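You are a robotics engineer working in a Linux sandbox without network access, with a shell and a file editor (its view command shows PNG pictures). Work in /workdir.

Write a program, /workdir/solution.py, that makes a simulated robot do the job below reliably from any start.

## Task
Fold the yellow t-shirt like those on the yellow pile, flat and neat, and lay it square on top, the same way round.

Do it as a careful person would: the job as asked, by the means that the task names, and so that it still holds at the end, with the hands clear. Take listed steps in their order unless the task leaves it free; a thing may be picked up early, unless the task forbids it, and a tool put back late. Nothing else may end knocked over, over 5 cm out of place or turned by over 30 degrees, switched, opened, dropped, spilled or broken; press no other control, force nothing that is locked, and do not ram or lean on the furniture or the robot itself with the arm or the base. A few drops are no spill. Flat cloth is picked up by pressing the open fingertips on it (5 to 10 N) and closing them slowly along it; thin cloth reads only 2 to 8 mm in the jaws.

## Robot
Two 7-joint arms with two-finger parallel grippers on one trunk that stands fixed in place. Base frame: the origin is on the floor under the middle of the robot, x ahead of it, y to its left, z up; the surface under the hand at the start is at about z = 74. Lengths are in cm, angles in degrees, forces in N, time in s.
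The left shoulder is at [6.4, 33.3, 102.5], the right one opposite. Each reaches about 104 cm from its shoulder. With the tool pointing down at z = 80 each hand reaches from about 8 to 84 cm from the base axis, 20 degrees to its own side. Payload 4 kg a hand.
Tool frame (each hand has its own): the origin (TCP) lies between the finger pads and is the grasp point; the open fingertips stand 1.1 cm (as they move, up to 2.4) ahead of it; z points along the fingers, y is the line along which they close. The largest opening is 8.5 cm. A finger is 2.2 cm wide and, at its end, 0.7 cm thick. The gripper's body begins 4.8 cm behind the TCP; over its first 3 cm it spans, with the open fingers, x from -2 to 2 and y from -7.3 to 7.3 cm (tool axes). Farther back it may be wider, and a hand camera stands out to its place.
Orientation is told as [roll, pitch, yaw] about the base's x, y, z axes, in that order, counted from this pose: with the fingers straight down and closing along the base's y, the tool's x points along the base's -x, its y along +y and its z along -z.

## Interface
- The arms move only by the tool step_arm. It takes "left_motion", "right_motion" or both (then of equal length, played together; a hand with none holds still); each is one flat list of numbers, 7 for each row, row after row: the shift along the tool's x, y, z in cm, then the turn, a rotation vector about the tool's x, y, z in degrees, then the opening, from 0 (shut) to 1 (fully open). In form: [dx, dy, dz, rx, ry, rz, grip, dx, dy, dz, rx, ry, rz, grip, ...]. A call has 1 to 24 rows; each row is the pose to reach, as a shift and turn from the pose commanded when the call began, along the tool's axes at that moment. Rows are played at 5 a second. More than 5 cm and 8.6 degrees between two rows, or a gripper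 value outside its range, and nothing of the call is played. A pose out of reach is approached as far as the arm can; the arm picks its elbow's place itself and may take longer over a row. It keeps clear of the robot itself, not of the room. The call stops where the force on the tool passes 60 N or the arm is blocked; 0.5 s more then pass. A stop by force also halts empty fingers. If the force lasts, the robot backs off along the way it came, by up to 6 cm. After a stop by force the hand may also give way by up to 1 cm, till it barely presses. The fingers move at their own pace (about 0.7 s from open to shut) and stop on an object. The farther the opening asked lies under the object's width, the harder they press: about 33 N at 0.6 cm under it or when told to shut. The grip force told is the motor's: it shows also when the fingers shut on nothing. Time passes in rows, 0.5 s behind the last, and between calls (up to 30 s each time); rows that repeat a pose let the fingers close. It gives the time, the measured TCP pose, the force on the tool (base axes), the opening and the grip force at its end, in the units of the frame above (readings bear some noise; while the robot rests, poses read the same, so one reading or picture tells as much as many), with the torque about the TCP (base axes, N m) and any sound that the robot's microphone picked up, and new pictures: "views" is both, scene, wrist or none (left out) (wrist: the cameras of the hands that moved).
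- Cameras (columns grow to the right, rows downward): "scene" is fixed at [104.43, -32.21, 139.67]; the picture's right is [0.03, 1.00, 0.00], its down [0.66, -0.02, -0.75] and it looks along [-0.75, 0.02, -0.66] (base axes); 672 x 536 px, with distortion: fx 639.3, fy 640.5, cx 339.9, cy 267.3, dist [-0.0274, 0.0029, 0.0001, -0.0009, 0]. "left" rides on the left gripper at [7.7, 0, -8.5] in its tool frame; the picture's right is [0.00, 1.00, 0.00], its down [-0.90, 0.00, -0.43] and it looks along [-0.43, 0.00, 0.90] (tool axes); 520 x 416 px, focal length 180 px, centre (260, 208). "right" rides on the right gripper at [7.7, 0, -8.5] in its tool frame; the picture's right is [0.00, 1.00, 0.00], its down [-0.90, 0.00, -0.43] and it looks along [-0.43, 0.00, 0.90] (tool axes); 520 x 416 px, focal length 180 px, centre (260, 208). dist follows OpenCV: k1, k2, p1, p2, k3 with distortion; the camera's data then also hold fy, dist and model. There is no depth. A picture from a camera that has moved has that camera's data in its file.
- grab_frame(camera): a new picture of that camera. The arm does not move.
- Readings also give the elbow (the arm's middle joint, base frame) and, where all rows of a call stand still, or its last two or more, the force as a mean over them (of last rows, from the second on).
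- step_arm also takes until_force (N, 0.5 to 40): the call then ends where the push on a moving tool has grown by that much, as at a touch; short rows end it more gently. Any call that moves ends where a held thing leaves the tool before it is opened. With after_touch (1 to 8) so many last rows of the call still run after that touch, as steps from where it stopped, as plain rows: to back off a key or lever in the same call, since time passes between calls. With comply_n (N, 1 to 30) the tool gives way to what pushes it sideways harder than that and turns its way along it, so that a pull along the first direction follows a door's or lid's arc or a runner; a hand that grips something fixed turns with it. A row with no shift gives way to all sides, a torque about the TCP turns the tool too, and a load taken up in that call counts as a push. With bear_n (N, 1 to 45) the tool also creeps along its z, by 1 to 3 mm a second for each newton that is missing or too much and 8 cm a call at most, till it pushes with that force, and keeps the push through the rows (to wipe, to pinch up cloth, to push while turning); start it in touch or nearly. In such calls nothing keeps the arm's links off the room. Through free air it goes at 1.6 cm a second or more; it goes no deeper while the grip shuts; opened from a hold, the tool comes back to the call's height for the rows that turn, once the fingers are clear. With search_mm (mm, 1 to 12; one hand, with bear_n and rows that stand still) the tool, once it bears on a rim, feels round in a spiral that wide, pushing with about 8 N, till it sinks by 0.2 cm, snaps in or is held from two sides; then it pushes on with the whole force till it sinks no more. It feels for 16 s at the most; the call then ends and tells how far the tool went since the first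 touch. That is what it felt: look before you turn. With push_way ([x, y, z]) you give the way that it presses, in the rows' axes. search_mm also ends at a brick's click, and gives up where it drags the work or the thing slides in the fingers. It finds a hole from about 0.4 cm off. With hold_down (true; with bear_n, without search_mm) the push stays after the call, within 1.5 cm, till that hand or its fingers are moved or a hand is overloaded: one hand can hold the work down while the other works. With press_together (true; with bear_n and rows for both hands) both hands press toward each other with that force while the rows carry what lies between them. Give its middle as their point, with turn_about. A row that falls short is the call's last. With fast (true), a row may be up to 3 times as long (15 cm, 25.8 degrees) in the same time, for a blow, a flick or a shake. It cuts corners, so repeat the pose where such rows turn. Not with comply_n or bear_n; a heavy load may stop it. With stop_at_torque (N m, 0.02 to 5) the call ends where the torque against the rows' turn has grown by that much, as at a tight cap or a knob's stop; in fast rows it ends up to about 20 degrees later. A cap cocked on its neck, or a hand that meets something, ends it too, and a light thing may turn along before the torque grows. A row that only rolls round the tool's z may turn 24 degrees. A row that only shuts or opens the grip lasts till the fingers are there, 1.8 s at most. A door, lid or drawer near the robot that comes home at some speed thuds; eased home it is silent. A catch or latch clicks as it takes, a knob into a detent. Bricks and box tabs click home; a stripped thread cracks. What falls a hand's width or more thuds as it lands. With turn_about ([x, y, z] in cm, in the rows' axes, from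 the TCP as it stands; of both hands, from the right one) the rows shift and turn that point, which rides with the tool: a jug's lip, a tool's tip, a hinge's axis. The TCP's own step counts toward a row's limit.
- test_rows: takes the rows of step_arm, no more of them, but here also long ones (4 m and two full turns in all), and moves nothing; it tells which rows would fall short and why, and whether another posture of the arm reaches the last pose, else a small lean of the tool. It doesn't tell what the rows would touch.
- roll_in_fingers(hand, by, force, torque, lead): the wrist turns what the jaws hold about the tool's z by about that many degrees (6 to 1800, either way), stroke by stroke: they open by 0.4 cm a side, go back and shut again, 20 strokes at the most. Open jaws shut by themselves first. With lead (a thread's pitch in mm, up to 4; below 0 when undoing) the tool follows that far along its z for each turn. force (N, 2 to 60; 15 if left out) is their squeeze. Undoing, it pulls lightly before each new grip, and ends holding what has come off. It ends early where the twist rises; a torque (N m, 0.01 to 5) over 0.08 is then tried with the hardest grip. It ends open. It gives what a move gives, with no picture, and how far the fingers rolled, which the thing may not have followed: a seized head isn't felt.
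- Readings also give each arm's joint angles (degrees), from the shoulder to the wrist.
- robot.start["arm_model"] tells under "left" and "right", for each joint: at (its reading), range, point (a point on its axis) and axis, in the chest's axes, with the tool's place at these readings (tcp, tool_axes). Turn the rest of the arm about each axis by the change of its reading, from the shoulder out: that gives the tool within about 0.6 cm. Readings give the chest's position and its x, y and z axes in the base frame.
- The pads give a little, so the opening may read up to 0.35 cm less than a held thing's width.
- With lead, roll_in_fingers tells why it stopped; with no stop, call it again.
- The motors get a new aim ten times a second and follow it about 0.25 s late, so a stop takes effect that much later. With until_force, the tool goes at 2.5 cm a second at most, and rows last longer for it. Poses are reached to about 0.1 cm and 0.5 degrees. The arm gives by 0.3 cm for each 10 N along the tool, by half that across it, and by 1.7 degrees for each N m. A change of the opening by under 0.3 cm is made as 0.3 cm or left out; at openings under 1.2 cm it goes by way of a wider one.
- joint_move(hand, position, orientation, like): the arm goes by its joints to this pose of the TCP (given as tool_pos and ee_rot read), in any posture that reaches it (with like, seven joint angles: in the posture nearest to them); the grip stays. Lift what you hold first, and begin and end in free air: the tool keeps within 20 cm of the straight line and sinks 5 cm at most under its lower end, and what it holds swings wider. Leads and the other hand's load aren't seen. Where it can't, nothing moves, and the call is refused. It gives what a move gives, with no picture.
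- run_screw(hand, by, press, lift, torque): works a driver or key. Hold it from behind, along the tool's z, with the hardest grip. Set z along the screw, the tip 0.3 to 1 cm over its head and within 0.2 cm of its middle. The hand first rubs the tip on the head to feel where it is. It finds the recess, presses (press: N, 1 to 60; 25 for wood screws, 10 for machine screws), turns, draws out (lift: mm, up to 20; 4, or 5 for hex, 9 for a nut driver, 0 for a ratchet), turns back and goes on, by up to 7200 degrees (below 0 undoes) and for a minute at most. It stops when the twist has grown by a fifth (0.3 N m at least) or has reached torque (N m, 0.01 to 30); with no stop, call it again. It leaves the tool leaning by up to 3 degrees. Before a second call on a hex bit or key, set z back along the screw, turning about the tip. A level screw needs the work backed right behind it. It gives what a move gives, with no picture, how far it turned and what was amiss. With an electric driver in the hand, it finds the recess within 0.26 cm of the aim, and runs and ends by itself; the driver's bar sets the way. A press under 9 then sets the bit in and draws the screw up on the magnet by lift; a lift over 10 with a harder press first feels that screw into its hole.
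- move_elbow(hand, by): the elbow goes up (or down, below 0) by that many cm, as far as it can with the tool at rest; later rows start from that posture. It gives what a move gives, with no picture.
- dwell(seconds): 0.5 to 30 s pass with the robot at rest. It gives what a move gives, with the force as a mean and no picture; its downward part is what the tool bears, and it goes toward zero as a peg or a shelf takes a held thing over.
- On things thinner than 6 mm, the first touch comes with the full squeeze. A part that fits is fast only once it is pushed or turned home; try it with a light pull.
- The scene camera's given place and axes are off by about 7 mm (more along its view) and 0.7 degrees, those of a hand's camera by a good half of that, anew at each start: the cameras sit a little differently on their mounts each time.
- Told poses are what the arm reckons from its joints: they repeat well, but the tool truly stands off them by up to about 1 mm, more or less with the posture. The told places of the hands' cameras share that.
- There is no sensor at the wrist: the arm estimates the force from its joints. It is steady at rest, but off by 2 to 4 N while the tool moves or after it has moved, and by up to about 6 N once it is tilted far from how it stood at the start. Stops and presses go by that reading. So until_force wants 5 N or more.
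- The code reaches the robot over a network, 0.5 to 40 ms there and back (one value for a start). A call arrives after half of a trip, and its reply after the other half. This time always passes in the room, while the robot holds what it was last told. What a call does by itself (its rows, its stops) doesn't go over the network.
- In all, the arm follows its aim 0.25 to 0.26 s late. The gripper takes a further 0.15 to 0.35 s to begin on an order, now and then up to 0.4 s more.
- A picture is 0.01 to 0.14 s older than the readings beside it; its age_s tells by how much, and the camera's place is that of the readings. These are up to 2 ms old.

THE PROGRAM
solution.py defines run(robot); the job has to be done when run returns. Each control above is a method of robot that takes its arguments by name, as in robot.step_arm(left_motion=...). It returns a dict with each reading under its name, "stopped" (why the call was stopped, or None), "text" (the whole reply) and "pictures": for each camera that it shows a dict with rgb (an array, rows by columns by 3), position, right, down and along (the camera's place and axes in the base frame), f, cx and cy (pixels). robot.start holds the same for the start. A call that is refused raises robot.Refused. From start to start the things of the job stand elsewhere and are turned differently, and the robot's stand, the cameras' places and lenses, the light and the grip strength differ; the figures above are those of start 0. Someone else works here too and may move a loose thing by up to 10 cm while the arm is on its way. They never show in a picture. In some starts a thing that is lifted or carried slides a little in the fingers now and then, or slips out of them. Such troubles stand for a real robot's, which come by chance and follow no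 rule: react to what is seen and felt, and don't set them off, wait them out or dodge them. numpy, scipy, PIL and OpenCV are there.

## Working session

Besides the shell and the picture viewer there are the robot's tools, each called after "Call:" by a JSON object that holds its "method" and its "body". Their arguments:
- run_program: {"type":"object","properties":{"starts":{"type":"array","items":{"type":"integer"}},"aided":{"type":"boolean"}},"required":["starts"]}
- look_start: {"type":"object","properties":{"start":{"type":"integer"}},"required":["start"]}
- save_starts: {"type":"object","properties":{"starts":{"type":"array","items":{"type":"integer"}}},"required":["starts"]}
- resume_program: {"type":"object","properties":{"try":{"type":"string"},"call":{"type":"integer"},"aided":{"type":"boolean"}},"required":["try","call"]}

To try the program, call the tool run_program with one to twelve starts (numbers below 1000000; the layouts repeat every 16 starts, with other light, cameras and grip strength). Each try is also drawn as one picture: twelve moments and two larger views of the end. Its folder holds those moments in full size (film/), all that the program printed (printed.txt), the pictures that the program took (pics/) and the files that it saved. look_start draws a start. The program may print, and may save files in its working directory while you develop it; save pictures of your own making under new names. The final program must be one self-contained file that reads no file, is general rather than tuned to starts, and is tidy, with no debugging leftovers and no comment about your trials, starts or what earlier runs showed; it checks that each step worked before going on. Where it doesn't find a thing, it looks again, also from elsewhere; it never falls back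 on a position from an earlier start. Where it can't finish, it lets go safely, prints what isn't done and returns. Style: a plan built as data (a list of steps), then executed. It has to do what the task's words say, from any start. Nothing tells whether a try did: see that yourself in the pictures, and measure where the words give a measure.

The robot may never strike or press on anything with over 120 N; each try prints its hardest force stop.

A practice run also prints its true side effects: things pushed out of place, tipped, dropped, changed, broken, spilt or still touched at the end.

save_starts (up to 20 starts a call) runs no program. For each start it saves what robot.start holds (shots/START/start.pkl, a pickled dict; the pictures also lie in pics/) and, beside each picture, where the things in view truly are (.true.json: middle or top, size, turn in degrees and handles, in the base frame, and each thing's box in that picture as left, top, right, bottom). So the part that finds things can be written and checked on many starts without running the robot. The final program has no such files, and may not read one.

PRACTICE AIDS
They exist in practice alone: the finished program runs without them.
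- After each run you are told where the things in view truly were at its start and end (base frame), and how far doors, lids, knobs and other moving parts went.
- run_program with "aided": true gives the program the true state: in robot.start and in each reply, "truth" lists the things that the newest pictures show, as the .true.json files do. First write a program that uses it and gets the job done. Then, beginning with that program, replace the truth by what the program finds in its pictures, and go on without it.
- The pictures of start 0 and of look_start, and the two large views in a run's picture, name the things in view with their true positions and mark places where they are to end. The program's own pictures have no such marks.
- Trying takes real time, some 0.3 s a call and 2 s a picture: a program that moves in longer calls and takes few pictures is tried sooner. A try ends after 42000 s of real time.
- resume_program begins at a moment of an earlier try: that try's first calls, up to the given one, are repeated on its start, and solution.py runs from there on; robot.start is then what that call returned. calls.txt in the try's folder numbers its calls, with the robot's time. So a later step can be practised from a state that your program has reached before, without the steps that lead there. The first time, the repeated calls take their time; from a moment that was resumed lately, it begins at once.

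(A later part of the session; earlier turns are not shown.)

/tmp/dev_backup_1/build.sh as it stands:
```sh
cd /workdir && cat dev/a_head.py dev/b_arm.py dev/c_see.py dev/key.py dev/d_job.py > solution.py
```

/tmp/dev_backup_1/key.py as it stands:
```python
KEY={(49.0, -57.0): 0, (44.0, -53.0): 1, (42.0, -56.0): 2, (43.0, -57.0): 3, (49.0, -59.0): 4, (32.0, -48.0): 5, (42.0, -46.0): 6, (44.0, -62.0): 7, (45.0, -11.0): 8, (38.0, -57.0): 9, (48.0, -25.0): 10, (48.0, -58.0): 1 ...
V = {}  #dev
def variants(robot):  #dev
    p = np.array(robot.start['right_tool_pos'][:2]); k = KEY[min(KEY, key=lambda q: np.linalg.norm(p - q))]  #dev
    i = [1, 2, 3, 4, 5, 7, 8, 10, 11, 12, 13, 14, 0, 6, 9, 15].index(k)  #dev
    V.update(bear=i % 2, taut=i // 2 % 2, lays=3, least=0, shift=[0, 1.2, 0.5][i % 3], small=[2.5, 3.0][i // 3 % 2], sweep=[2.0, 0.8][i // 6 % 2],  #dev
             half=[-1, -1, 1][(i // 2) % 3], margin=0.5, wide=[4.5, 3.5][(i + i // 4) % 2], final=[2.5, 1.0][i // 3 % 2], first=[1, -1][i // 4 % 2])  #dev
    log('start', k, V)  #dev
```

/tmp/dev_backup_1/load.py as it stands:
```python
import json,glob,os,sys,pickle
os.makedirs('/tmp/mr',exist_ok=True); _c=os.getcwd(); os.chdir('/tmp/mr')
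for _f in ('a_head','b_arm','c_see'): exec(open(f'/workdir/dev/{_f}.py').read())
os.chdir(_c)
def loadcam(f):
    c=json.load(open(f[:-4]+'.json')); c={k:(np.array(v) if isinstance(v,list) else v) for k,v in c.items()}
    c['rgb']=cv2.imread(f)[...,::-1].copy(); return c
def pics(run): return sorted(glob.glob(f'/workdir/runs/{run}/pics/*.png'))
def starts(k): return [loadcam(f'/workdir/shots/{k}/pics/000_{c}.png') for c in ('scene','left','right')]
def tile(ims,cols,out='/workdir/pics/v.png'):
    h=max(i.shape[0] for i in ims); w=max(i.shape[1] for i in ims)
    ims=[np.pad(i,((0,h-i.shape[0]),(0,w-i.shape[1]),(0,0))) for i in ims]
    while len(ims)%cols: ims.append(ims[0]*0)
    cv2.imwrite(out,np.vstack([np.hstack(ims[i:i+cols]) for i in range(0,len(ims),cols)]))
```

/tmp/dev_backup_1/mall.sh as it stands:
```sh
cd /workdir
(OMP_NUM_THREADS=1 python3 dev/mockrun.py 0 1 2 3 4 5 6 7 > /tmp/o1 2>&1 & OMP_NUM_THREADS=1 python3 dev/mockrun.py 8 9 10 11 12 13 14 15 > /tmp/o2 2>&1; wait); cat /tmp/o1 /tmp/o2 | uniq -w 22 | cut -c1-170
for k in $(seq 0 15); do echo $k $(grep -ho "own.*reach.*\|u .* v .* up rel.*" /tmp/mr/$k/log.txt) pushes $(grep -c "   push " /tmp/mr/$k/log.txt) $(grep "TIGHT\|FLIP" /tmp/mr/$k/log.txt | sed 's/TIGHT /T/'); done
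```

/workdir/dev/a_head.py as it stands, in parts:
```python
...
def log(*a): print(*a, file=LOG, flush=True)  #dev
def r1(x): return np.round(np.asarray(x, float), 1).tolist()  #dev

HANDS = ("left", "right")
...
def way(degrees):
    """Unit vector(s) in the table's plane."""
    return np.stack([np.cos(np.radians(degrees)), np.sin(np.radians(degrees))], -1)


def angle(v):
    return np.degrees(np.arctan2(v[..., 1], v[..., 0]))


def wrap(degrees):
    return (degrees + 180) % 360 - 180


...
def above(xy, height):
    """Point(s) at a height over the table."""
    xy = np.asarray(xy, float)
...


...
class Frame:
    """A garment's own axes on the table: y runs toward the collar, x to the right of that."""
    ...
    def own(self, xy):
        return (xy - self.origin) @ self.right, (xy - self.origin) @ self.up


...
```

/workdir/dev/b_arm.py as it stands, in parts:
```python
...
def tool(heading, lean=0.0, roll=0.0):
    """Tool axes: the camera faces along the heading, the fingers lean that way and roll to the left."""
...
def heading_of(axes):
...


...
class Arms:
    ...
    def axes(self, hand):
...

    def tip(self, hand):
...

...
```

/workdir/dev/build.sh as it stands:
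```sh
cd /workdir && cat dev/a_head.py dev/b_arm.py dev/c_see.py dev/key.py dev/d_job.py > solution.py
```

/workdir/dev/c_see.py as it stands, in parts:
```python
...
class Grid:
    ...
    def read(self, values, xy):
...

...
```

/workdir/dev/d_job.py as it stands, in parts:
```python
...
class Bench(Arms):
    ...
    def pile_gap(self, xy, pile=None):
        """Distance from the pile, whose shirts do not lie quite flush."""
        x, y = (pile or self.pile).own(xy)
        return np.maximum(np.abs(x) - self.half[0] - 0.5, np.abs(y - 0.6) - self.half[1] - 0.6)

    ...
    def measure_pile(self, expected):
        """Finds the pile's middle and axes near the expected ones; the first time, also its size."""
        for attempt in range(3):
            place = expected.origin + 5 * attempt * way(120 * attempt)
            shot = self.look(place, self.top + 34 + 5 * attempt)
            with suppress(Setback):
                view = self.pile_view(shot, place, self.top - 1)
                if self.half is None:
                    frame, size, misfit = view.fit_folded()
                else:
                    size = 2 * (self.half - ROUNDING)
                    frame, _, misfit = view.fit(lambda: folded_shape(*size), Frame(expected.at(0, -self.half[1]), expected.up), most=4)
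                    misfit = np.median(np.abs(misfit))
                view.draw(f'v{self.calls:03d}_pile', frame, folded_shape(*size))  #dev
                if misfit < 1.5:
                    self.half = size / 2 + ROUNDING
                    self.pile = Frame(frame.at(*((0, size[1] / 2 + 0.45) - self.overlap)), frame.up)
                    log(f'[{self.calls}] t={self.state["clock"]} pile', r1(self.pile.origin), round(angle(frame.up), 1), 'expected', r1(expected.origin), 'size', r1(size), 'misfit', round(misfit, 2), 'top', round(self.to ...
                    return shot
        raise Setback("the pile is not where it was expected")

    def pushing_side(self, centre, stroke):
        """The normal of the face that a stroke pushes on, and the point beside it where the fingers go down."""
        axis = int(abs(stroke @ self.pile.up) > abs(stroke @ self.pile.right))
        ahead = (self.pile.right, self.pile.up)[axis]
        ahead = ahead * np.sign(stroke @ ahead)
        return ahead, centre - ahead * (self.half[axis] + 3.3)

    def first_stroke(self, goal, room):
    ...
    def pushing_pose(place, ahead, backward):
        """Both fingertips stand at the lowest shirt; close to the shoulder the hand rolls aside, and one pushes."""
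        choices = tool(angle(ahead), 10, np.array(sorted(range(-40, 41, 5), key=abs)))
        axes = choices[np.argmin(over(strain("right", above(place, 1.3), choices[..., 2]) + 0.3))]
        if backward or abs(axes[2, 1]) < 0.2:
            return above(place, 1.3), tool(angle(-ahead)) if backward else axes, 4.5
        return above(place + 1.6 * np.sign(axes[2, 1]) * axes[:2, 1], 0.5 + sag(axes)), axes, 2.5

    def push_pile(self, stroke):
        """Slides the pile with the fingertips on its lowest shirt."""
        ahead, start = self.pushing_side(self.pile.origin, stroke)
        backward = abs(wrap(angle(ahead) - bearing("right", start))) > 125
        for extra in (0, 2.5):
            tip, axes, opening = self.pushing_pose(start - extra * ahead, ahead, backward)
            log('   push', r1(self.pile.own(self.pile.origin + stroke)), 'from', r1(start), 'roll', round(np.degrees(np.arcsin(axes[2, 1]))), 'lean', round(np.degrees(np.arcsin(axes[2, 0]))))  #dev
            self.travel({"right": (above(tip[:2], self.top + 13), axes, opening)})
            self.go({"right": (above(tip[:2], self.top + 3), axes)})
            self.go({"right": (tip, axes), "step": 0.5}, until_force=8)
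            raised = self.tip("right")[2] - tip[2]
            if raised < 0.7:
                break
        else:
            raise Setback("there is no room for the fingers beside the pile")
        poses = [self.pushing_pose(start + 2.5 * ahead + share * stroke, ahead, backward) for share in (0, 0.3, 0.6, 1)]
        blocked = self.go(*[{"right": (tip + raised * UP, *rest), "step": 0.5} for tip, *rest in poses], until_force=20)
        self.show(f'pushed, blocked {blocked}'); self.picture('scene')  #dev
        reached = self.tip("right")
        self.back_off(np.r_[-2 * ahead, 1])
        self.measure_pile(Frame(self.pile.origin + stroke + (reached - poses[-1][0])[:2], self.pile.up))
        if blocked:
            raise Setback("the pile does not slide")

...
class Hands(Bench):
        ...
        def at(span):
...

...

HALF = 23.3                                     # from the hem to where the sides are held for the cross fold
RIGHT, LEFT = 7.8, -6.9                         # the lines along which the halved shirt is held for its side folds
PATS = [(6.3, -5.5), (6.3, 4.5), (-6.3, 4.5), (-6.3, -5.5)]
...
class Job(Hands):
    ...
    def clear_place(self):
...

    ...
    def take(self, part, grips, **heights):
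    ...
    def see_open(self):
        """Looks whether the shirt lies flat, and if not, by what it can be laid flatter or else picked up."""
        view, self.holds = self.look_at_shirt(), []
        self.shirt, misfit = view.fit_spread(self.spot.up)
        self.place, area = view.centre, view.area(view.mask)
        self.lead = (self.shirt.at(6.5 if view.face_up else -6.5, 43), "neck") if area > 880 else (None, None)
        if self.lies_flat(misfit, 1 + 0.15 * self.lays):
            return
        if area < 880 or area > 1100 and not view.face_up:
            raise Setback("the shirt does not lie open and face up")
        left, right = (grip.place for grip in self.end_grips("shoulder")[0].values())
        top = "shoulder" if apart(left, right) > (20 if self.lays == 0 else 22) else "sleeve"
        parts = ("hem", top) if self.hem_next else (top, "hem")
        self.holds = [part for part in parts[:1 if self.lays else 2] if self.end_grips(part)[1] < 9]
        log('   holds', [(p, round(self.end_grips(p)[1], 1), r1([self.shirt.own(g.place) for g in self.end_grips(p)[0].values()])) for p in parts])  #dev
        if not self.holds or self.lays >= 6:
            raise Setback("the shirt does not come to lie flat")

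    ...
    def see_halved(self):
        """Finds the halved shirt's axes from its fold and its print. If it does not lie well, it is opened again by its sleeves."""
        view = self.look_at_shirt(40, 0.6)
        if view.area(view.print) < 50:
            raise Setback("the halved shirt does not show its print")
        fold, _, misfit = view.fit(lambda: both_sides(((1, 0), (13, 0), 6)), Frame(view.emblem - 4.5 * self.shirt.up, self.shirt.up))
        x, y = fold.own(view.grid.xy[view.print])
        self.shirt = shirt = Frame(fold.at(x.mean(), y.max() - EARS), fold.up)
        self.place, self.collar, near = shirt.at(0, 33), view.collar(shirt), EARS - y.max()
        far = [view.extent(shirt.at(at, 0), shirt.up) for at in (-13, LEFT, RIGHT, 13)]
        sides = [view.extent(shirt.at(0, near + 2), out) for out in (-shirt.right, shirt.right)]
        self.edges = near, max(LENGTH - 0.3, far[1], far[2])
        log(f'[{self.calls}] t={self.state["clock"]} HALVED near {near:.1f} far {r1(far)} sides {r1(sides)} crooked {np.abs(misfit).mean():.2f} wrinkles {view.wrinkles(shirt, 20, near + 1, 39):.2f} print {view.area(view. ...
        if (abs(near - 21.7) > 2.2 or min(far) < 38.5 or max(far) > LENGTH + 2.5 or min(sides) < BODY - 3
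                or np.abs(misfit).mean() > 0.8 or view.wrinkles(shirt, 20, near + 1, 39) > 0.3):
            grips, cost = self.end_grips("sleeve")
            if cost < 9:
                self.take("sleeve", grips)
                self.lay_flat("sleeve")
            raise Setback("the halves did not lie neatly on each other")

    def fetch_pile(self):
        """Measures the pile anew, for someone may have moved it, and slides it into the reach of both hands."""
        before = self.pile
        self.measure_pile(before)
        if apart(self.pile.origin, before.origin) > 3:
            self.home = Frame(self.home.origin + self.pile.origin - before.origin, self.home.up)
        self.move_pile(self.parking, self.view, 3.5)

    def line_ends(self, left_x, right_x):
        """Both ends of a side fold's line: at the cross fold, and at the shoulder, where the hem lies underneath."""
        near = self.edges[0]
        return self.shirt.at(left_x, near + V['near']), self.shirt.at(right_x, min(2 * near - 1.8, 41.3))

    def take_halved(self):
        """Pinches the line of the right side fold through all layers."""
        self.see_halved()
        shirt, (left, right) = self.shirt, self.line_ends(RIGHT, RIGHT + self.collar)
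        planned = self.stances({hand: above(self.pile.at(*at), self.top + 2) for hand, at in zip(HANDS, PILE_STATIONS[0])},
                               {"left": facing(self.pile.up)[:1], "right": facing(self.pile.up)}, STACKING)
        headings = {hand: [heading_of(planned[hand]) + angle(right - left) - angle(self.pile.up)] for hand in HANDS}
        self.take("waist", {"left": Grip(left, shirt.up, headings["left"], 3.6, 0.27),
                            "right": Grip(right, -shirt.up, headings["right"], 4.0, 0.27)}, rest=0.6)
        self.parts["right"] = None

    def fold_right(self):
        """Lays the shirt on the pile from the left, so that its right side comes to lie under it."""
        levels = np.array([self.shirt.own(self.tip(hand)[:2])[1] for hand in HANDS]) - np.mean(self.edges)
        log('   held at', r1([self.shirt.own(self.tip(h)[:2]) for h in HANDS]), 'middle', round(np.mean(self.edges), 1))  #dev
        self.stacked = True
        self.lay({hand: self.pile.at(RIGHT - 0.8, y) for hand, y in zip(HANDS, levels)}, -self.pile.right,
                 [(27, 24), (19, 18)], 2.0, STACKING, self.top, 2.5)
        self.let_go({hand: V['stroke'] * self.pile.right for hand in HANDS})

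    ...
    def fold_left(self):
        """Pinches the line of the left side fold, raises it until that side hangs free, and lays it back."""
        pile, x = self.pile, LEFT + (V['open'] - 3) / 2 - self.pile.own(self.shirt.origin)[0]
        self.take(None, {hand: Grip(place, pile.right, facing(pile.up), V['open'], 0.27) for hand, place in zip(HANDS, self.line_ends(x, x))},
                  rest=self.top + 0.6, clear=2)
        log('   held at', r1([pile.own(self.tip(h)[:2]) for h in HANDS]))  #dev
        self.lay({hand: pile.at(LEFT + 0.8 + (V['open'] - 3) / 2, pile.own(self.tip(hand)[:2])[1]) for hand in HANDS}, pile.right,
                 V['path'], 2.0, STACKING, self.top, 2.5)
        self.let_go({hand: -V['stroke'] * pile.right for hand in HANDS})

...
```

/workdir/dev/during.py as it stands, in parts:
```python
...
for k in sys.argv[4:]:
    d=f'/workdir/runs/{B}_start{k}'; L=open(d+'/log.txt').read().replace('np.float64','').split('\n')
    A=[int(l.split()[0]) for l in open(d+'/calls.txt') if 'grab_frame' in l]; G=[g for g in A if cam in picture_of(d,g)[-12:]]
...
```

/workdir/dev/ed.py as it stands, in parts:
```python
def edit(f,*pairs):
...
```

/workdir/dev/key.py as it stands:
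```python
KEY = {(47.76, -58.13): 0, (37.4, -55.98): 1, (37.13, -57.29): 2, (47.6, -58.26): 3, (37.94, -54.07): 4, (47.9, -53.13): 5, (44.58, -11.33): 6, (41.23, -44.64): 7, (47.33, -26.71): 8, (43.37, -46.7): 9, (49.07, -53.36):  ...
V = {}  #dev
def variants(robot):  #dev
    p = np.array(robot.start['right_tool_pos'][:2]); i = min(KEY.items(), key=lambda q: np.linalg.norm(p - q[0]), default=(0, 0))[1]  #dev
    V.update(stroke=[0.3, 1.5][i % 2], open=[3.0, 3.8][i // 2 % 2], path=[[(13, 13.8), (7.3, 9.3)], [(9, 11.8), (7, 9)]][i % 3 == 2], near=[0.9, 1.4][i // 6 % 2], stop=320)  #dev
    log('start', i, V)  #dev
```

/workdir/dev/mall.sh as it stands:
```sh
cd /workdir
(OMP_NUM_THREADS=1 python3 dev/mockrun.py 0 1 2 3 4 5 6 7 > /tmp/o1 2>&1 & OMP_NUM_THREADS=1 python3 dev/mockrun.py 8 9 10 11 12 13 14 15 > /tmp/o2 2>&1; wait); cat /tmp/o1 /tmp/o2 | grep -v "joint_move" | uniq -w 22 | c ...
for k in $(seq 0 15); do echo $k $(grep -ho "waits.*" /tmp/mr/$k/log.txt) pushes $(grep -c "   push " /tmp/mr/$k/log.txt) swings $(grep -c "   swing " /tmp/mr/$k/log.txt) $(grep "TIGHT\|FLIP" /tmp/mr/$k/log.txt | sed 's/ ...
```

View /workdir/pics/v.png

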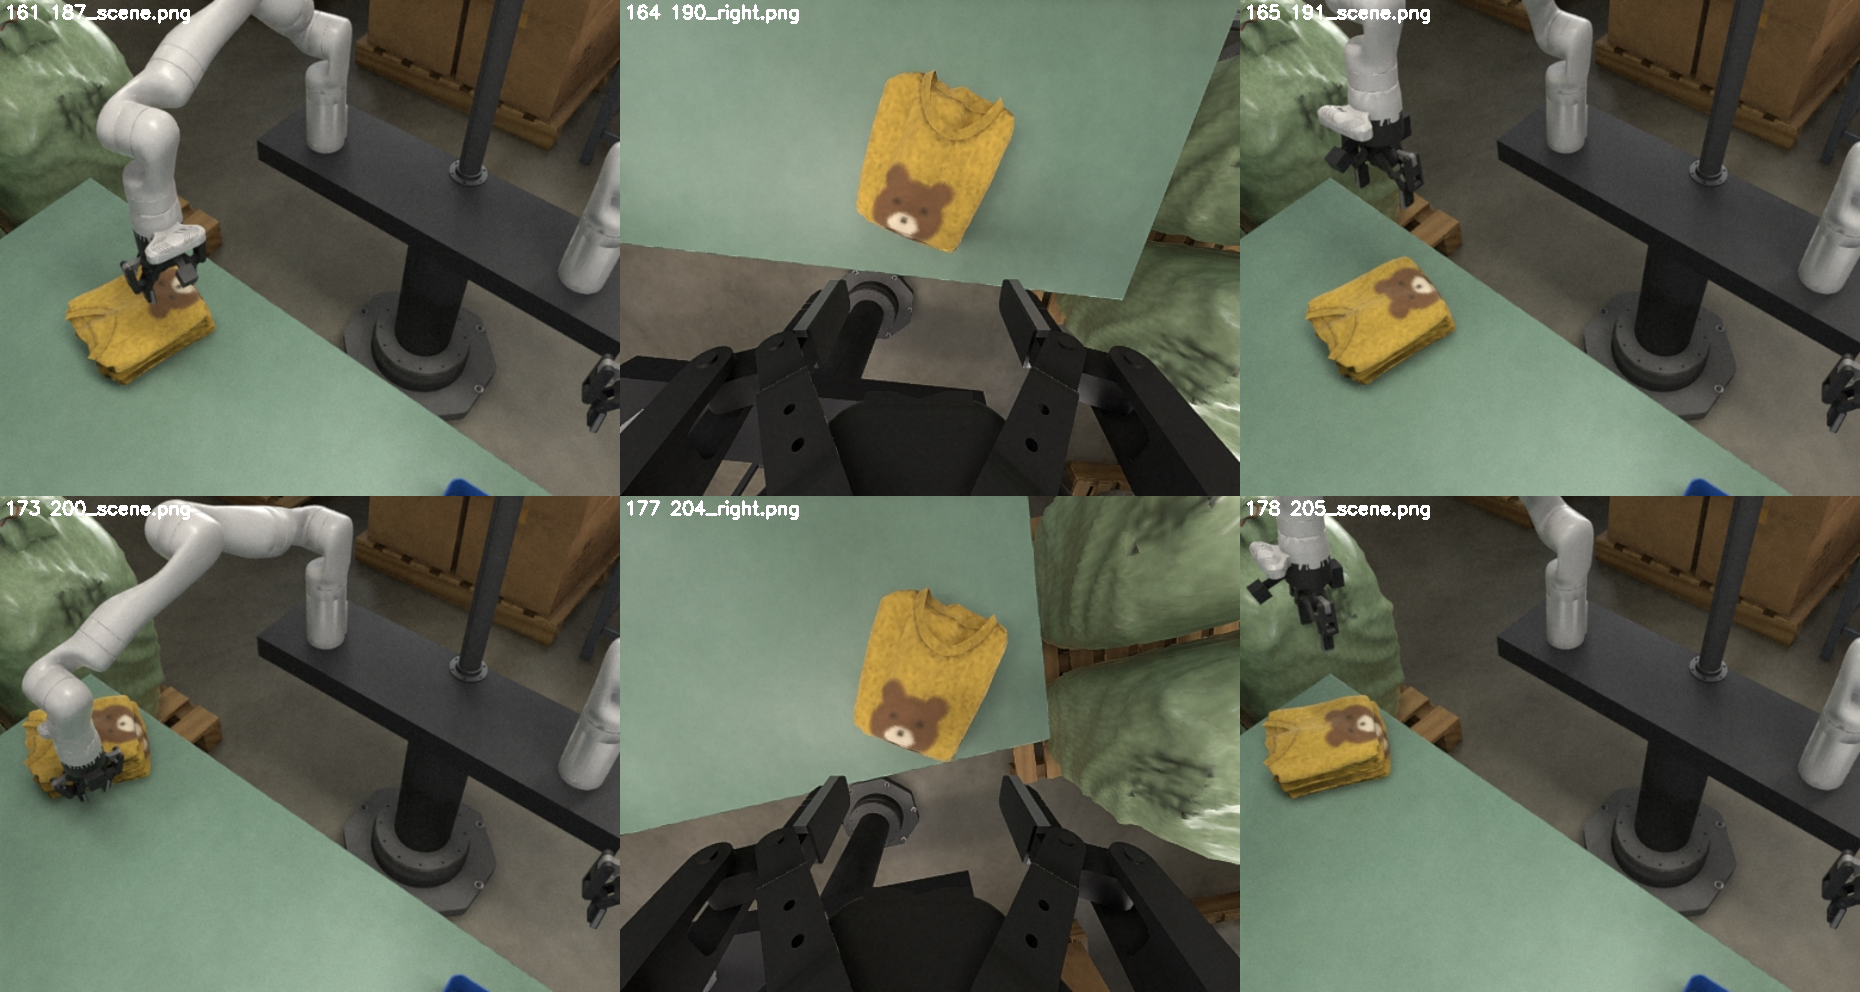

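```bash
cd /workdir; mkdir -p dev/old14; cp dev/[a-d]_*.py dev/key.py dev/old14/; cat dev/ed.py; cat > /tmp/e1.py <<'E'
exec(open('dev/ed.py').read())
f='dev/d_job.py'
edit(f,
('''        """The normal of the face that a stroke pushes on, and the point beside it where the fingers go down."""
        axis = int(abs(stroke @ self.pile.up) > abs(stroke @ self.pile.right))
        ahead = (self.pile.right, self.pile.up)[axis]
        ahead = ahead * np.sign(stroke @ ahead)
        return ahead, centre - ahead * (self.half[axis] + 3.3)
''','''        """The normal of the face that a stroke through the pile's middle pushes on, and where the fingers go down beside it."""
        axis = int(abs(stroke @ self.pile.up) > abs(stroke @ self.pile.right))
        ahead = (self.pile.right, self.pile.up)[axis]
        ahead = ahead * np.sign(stroke @ ahead)
        return ahead, centre - stroke * self.half[axis] / (stroke @ ahead) - 3.3 * ahead
'''),
('''            return above(place, 1.3), tool(angle(-ahead)) if backward else axes, 4.5
''','''            return above(place, 1.2), tool(angle(-ahead)) if backward else axes, 5.5
'''),
('''        """Slides the pile with the fingertips on its lowest shirt."""
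        ahead, start = self.pushing_side(self.pile.origin, stroke)
''','''        """Slides the pile with the fingertips on its lowest shirt; they stand square to how it stood at first."""
        ahead, start = self.pushing_side(self.pile.origin, stroke)
        ahead = way(angle(ahead) + wrap(angle(self.home.up) - angle(self.pile.up)).clip(-10, 10))
'''),
('''frame.at(*((0, size[1] / 2 + 0.45) - self.overlap))''','''frame.at(*((0, size[1] / 2 + 0.1) - self.overlap))'''),
('''np.abs(y - 0.6) - self.half[1] - 0.6)''','''np.abs(y - 0.8) - self.half[1] - 0.8)'''),
('''HALF = 23.3 ''','''HALF = 22.5 '''),
('''RIGHT, LEFT = 7.8, -6.9 ''','''RIGHT, LEFT = 7.3, -6.6 '''),
('''        if not self.holds or self.lays >= 6:
''','''        if not self.holds or self.lays >= (3 if abs(self.shirt.own(view.emblem)[0]) > 3 else 6):
'''),
('''        if (abs(near - 21.7) > 2.2 or''','''        if (abs(near - 21.3) > 2.1 or'''),
('''            if cost < 9:
                self.take("sleeve", grips)
''','''            if cost < 9:
                self.clear_place()
                self.take("sleeve", grips)
'''),
('''            self.home = Frame(self.home.origin + self.pile.origin - before.origin, self.home.up)
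''','''            self.home = Frame(self.home.origin + self.pile.origin - before.origin,
                              way(angle(self.home.up) + angle(self.pile.up) - angle(before.up)))
'''),
("near + V['near']","near + 1.5"),
('''- np.mean(self.edges)
        log('   held at\'''','''- np.mean(self.edges) + 0.7
        log('   held at\''''),
("V['stroke'] * self.pile.right","1.5 * self.pile.right"),
('''LEFT + (V['open'] - 3) / 2 - self.pile''','''LEFT - self.pile'''),
("V['open'], 0.27)","3.7, 0.27)"),
("LEFT + 0.8 + (V['open'] - 3) / 2,","LEFT + 0.8,"),
("-V['stroke'] * pile.right","-1.5 * pile.right"),
('''        self.parts["right"] = None

''','''        self.parts["right"] = None
        log('   TWIST halved', [round(wrap(2 * (heading_of(self.axes(h)) - angle(shirt.up))) / 2) for h in HANDS], 'lean', [round(np.degrees(np.arcsin(self.axes(h)[2, 0]))) for h in HANDS])  #dev

'''),
('''        log('   held at', r1([pile.own(self.tip(h)[:2]) for h in HANDS]))  #dev
''','''        log('   held at', r1([pile.own(self.tip(h)[:2]) for h in HANDS]))  #dev
        log('   TWIST left', [round(wrap(2 * (heading_of(self.axes(h)) - angle(pile.up))) / 2) for h in HANDS], 'lean', [round(np.degrees(np.arcsin(self.axes(h)[2, 0]))) for h in HANDS])  #dev
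'''),
)
E
python3 /tmp/e1.py; grep -n "V\[" dev/d_job.py | grep -v "#dev"; rm -rf /tmp/pl; bash dev/build.sh; cat dev/mockrun.py; timeout 560 bash dev/mall.sh; for k in $(seq 0 15); do echo $k $(grep -h "TWIST\|HALVED at" /tmp/mr/$k/log.txt); done
```

```text
def edit(f,*pairs):
    s=open(f).read()
    for a,b in pairs:
        assert s.count(a)==1,(a,s.count(a))
        s=s.replace(a,b)
    open(f,'w').write(s)
def cut(f,a,b,new):
    s=open(f).read(); i=s.index(a); j=s.index(b,i) if b else len(s)
    open(f,'w').write(s[:i]+new+s[j:])
717:                 V['path'], 2.0, STACKING, self.top, 2.5)
import sys,runpy,os,numpy as np,cv2
sys.path.insert(0,'/workdir/dev'); from mock import Mock; from world import World
exec(open('/workdir/dev/ortho.py').read())
for k in map(int,sys.argv[1:]):
    os.makedirs(f'/tmp/mr/{k}',exist_ok=True); os.chdir(f'/tmp/mr/{k}')
    m=Mock(k%16); m.world=World(m,Table(*front_edge(list(m.start['pictures'].values()))),k); m.start['truth']=m.world.truth()
    try: runpy.run_path('/workdir/solution.py')['run'](m)
    finally:
        print(k,'time',round(m.t),'calls',m.calls,'short',m.short,'gap',round(m.mingap),m.near)
        F=[f for i,f in enumerate(m.film) if i==0 or np.abs(f.astype(int)-m.film[i-1]).mean()>.25]
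        while len(F)%5: F.append(F[0]*0)
        cv2.imwrite(f'/tmp/mr/{k}/film.png',np.vstack([np.hstack(F[i:i+5]) for i in range(0,len(F),5)])[...,::-1])
0 time 110 calls 78 short 0 gap 19 {}
Traceback (most recent call last):
  File "/workdir/dev/mockrun.py", line 7, in <module>
    try: runpy.run_path('/workdir/solution.py')['run'](m)
         ~~~~~~~~~~~~~~~~~~~~~~~~~~~~~~~~~~~~~~~~~~~~~^^^
  File "/workdir/solution.py", line 1533, in run
    if at in (10, 13, 15): import pickle, zlib; open(f'state{job.calls}.z', 'wb').write(zlib.compress(pickle.dumps({k: ((v.origin, v.up, 'F') if isins
                                                                                                      ~~~~~~~~~~~~^^^^^^^^^^^^^^^^^^^^^^^^^^^^^^^^^^^^
_pickle.PicklingError: Can't pickle <class '<run_path>.Balance'>: import of module '<run_path>' failed
8 time 157 calls 100 short 0 gap 14 {}
Traceback (most recent call last):
  File "/workdir/dev/mockrun.py", line 7, in <module>
    try: runpy.run_path('/workdir/solution.py')['run'](m)
         ~~~~~~~~~~~~~~~~~~~~~~~~~~~~~~~~~~~~~~~~~~~~~^^^
  File "/workdir/solution.py", line 1533, in run
    if at in (10, 13, 15): import pickle, zlib; open(f'state{job.calls}.z', 'wb').write(zlib.compress(pickle.dumps({k: ((v.origin, v.up, 'F') if isins
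                                                                                                      ~~~~~~~~~~~~^^^^^^^^^^^^^^^^^^^^^^^^^^^^^^^^^^^^
_pickle.PicklingError: Can't pickle <class '<run_path>.Balance'>: import of module '<run_path>' failed
0 waits [36.9, 19.7] parks [37.7, 18.8] own [1.1, -0.6] pushes 0 swings 0
1 waits [48.5, 30.9] parks [31.4, 14.1] own [-15.0, -19.7] pushes 4 swings 1
2 waits [47.0, 25.6] parks [38.4, 14.4] own [-0.6, -15.6] pushes 2 swings 2
3 waits [43.3, 35.3] parks [31.4, 14.0] own [-9.5, -22.5] pushes 4 swings 1
4 waits [52.3, 33.1] parks [26.9, 24.4] own [-26.1, -7.1] pushes 2 swings 1
5 waits [45.3, 23.5] parks [28.5, 12.1] own [-20.9, -2.6] pushes 2 swings 0
6 waits [36.6, 29.6] parks [23.8, 25.6] own [-12.1, -1.5] pushes 2 swings 0
7 waits [48.4, 22.9] parks [34.2, 14.5] own [-11.5, -13.4] pushes 4 swings 0
8 waits [65.7, 18.6] parks [39.6, 16.8] own [-15.7, -3.1] pushes 1 swings 0 T46 3.5 T52 3.2
9 waits [56.5, 34.4] parks [28.4, 14.3] own [-29.4, -19.6] pushes 4 swings 1
10 waits [88.6, 16.0] parks [58.5, 19.7] own [-22.3, -4.3] pushes 3 swings 1
11 waits [46.2, 27.6] parks [34.9, 13.5] own [-2.5, -19.0] pushes 2 swings 2
12 waits [43.9, 30.8] parks [30.0, 14.1] own [-12.2, -18.0] pushes 4 swings 1
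13 waits [43.3, 33.7] parks [25.0, 15.3] own [-21.1, -17.4] pushes 4 swings 1
14 waits [58.9, 23.0] parks [30.6, 11.7] own [-31.4, 4.2] pushes 2 swings 0
15 waits [41.3, 16.1] parks [39.9, 17.5] own [25.9, -4.1] pushes 2 swings 2
0
1 HALVED at [-4.0, 18.6] up 15
2 HALVED at [-2.5, 19.0] up 20
3 HALVED at [-4.0, 18.5] up 15
4 HALVED at [-8.4, 19.8] up 30
5 HALVED at [-1.3, 21.7] up 60
6 HALVED at [-8.9, 16.3] up 10
7 HALVED at [-2.5, 20.5] up 30
8
9 HALVED at [-7.0, 21.1] up 35
10 HALVED at [24.5, 19.4] up -30
11 HALVED at [-1.9, 22.0] up 25
12 HALVED at [-5.3, 21.5] up 35
13 HALVED at [-10.4, 19.5] up 20
14 HALVED at [-1.9, 21.6] up 50
15 HALVED at [0.3, 20.7] up 25
```

```bash
cd /workdir; python3 - <<'E'
import re
s=open('dev/d_job.py').read()
s=re.sub(r'        if at in \(10, 13, 15\): import pickle.*\n','',s)
open('dev/d_job.py','w').write(s)
open('dev/key.py','w').write('''V = {}  #dev
def variants(robot):  #dev
    i = int(round(robot.start['right_tool_pos'][0] * 100)) % 2  #dev
    V.update(path=[[(13, 13.8), (7.3, 9.3)], [(9, 11.8), (7, 9)]][i], stop=520)  #dev
    log('start', i, V)  #dev
''')
E
bash dev/build.sh; timeout 570 bash dev/mall.sh; for k in $(seq 0 15); do echo $k $(grep -h "TWIST\|HALVED at" /tmp/mr/$k/log.txt); done
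```

```text
The shirt lies folded on the pile.
0 time 184 calls 150 short 0 gap 19 {}
The shirt lies folded on the pile.
1 time 262 calls 188 short 0 gap 18 {}
The shirt lies folded on the pile.
2 time 248 calls 184 short 0 gap 16 {}
The shirt lies folded on the pile.
3 time 281 calls 200 short 0 gap 18 {}
The shirt lies folded on the pile.
4 time 261 calls 184 short 0 gap 17 {}
The shirt lies folded on the pile.
5 time 249 calls 183 short 0 gap 17 {}
The shirt lies folded on the pile.
6 time 246 calls 181 short 0 gap 17 {}
The shirt lies folded on the pile.
7 time 254 calls 186 short 0 gap 18 {}
The shirt lies folded on the pile.
8 time 285 calls 193 short 0 gap 14 {}
The shirt lies folded on the pile.
9 time 296 calls 202 short 0 gap 16 {}
The shirt lies folded on the pile.
10 time 286 calls 193 short 0 gap 15 {}
The shirt lies folded on the pile.
11 time 228 calls 171 short 0 gap 18 {}
The shirt lies folded on the pile.
12 time 278 calls 199 short 0 gap 17 {}
The shirt lies folded on the pile.
13 time 266 calls 187 short 0 gap 16 {}
The shirt lies folded on the pile.
14 time 263 calls 185 short 0 gap 18 {}
The shirt lies folded on the pile.
15 time 236 calls 173 short 0 gap 17 {}
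0 waits [36.9, 19.7] parks [37.7, 18.8] own [1.1, -0.6] pushes 0 swings 0
1 waits [49.9, 29.5] parks [34.2, 14.0] own [-12.2, -18.8] pushes 4 swings 2
2 waits [47.0, 25.6] parks [41.3, 14.4] own [1.8, -13.7] pushes 2 swings 2
3 waits [42.8, 33.7] parks [31.4, 14.0] own [-9.6, -22.1] pushes 4 swings 1
4 waits [52.3, 33.1] parks [26.9, 24.4] own [-26.1, -6.8] pushes 2 swings 1
5 waits [46.8, 22.1] parks [28.5, 12.1] own [-20.9, -2.2] pushes 2 swings 0
6 waits [36.6, 29.6] parks [23.8, 25.6] own [-12.1, -1.2] pushes 2 swings 0
7 waits [48.4, 22.9] parks [34.2, 14.5] own [-11.5, -13.1] pushes 4 swings 0
8 waits [65.7, 18.6] parks [39.6, 16.8] own [-15.7, -3.1] pushes 3 swings 2 T46 3.5 T52 3.2
9 waits [58.4, 33.7] parks [30.0, 14.1] own [-29.5, -19.1] pushes 4 swings 1
10 waits [88.6, 16.0] parks [56.5, 19.7] own [-24.3, -4.5] pushes 3 swings 1
11 waits [45.3, 28.3] parks [34.1, 14.1] own [-2.5, -18.7] pushes 2 swings 2
12 waits [43.9, 30.5] parks [30.0, 14.1] own [-12.2, -17.7] pushes 4 swings 0
13 waits [43.3, 33.7] parks [25.0, 15.3] own [-21.1, -17.1] pushes 4 swings 1
14 waits [58.9, 23.0] parks [26.4, 10.3] own [-35.8, 5.0] pushes 2 swings 0
15 waits [41.3, 16.1] parks [39.9, 17.5] own [25.9, -3.7] pushes 2 swings 2
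0 HALVED at [-0.5, 20.2] up 20 TWIST halved [0, 0] lean [40, 10] TWIST left [0, 0] lean [30, -2]
1 HALVED at [-2.5, 20.0] up 15 TWIST halved [-8, 0] lean [30, 0] TWIST left [0, 0] lean [30, -2]
2 HALVED at [3.1, 21.8] up 25 TWIST halved [-3, 0] lean [40, 10] TWIST left [0, 0] lean [30, -2]
3 HALVED at [-4.0, 18.6] up 15 TWIST halved [-10, 0] lean [30, 0] TWIST left [0, 0] lean [30, -2]
4 HALVED at [-8.4, 19.9] up 30 TWIST halved [-21, 0] lean [40, 16] TWIST left [-11, 0] lean [40, 0]
5 HALVED at [-1.3, 21.7] up 60 TWIST halved [-64, 0] lean [54, 16] TWIST left [-48, 0] lean [30, -2]
6 HALVED at [-8.9, 16.3] up 5 TWIST halved [-34, 0] lean [40, 0] TWIST left [0, 0] lean [40, 10]
7 HALVED at [-3.9, 21.9] up 35 TWIST halved [-19, 0] lean [50, 18] TWIST left [0, 0] lean [30, -2]
8 HALVED at [3.7, 21.1] up -30 TWIST halved [0, 56] lean [40, 32] TWIST left [0, 0] lean [40, 14]
9 HALVED at [-5.3, 21.5] up 35 TWIST halved [-26, 0] lean [42, 16] TWIST left [0, 0] lean [30, 0]
10 HALVED at [22.5, 19.4] up -25 TWIST halved [0, 11] lean [40, 14] TWIST left [5, 0] lean [40, 10]
11 HALVED at [-5.5, 19.4] up 15 TWIST halved [-8, 0] lean [30, 0] TWIST left [0, 0] lean [30, -2]
12 HALVED at [-5.3, 21.5] up 35 TWIST halved [-28, 0] lean [42, 16] TWIST left [0, 0] lean [30, -2]
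13 HALVED at [-9.0, 18.1] up 10 TWIST halved [1, 0] lean [30, 2] TWIST left [0, 0] lean [30, -2]
14 HALVED at [-1.9, 21.6] up 55 TWIST halved [-60, 0] lean [55, 18] TWIST left [-47, 0] lean [30, -2]
15 HALVED at [0.3, 20.7] up 25 TWIST halved [-2, 0] lean [40, 10] TWIST left [0, 0] lean [30, -2]
```

```bash
cd /workdir; sed -n '/== take the halved/,/== check the first/p' runs/014_start56/log.txt | sed 's/np.float64//g' | cut -c1-160; python3 dev/sheet2.py 014_start56 105 126 4 scene,right
```

```text
== take the halved shirt t=217.1 call 105
[107] t=219.1 HALVED near 22.8 far [45.8, 45.9, 45.4, 45.3] sides [18.0, 17.0] crooked 0.08 wrinkles 0.08 print 79 collar 0.25
   truth own [[-14.2, 43.3, 1.0], [13.6, 44.5, 0.2], [19.8, 32.6, 0.1], [-15.5, 34.5, 0.1]] neck [[0.8, 42.8, 0.7]] corners [[14.5, 45.1, 0.2], [-14.2, 43.3, 1.
   pinch left at [59.2, 33.1, 75.2] head -30 lean 36 shift 0.0 touch (-0.49, 3.1) F 1.8 10.8 width 0.28 t=232.2
   pinch right at [74.0, 25.4, 75.2] head 41 lean 32 shift 1.9 touch (-0.2, 2.4) F 0.1 5.4 width 0.32 t=232.2
== lay the shirt on the pile with its right side under t=232.2 call 113
   held at [[7.7, 24.9], [6.9, 39.6]] middle 34.3
[117] on pile t=236.4 
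    l: [59.1, 16.5, 104.0] head -6 lean 30 roll -0 F[-0.7, 0.8, 0.7] w0.28 q[26, 13, 5, 96, 10, 41, -21] 
    r: [73.9, 16.3, 104.0] head 65 lean 48 roll -15 F[3.5, -2.8, 0.3] w0.32 q[13, 59, -33, 35, -14, 57, 40]
[121] on pile t=240.6 
    l: [58.2, -10.2, 82.7] head -6 lean 50 roll -0 F[-0.6, 0.2, 0.7] w0.28 q[84, 56, 46, 99, 49, 6, -107] 
    r: [72.9, -10.8, 82.0] head 65 lean 2 roll 0 F[-0.4, -0.8, 2.0] w0.32 q[15, 67, -11, 31, 9, 81, 44]
[121] laid, turn 24 t=240.6 
    l: [58.2, -10.2, 82.7] head -6 lean 50 roll -0 F[-0.6, 0.2, 0.7] w0.28 q[84, 56, 46, 99, 49, 6, -107] 
    r: [72.9, -10.8, 82.0] head 65 lean 2 roll 0 F[-0.4, -0.8, 2.0] w0.32 q[15, 67, -11, 31, 9, 81, 44]
== check the first side fold t=242.8 call 123
10
```

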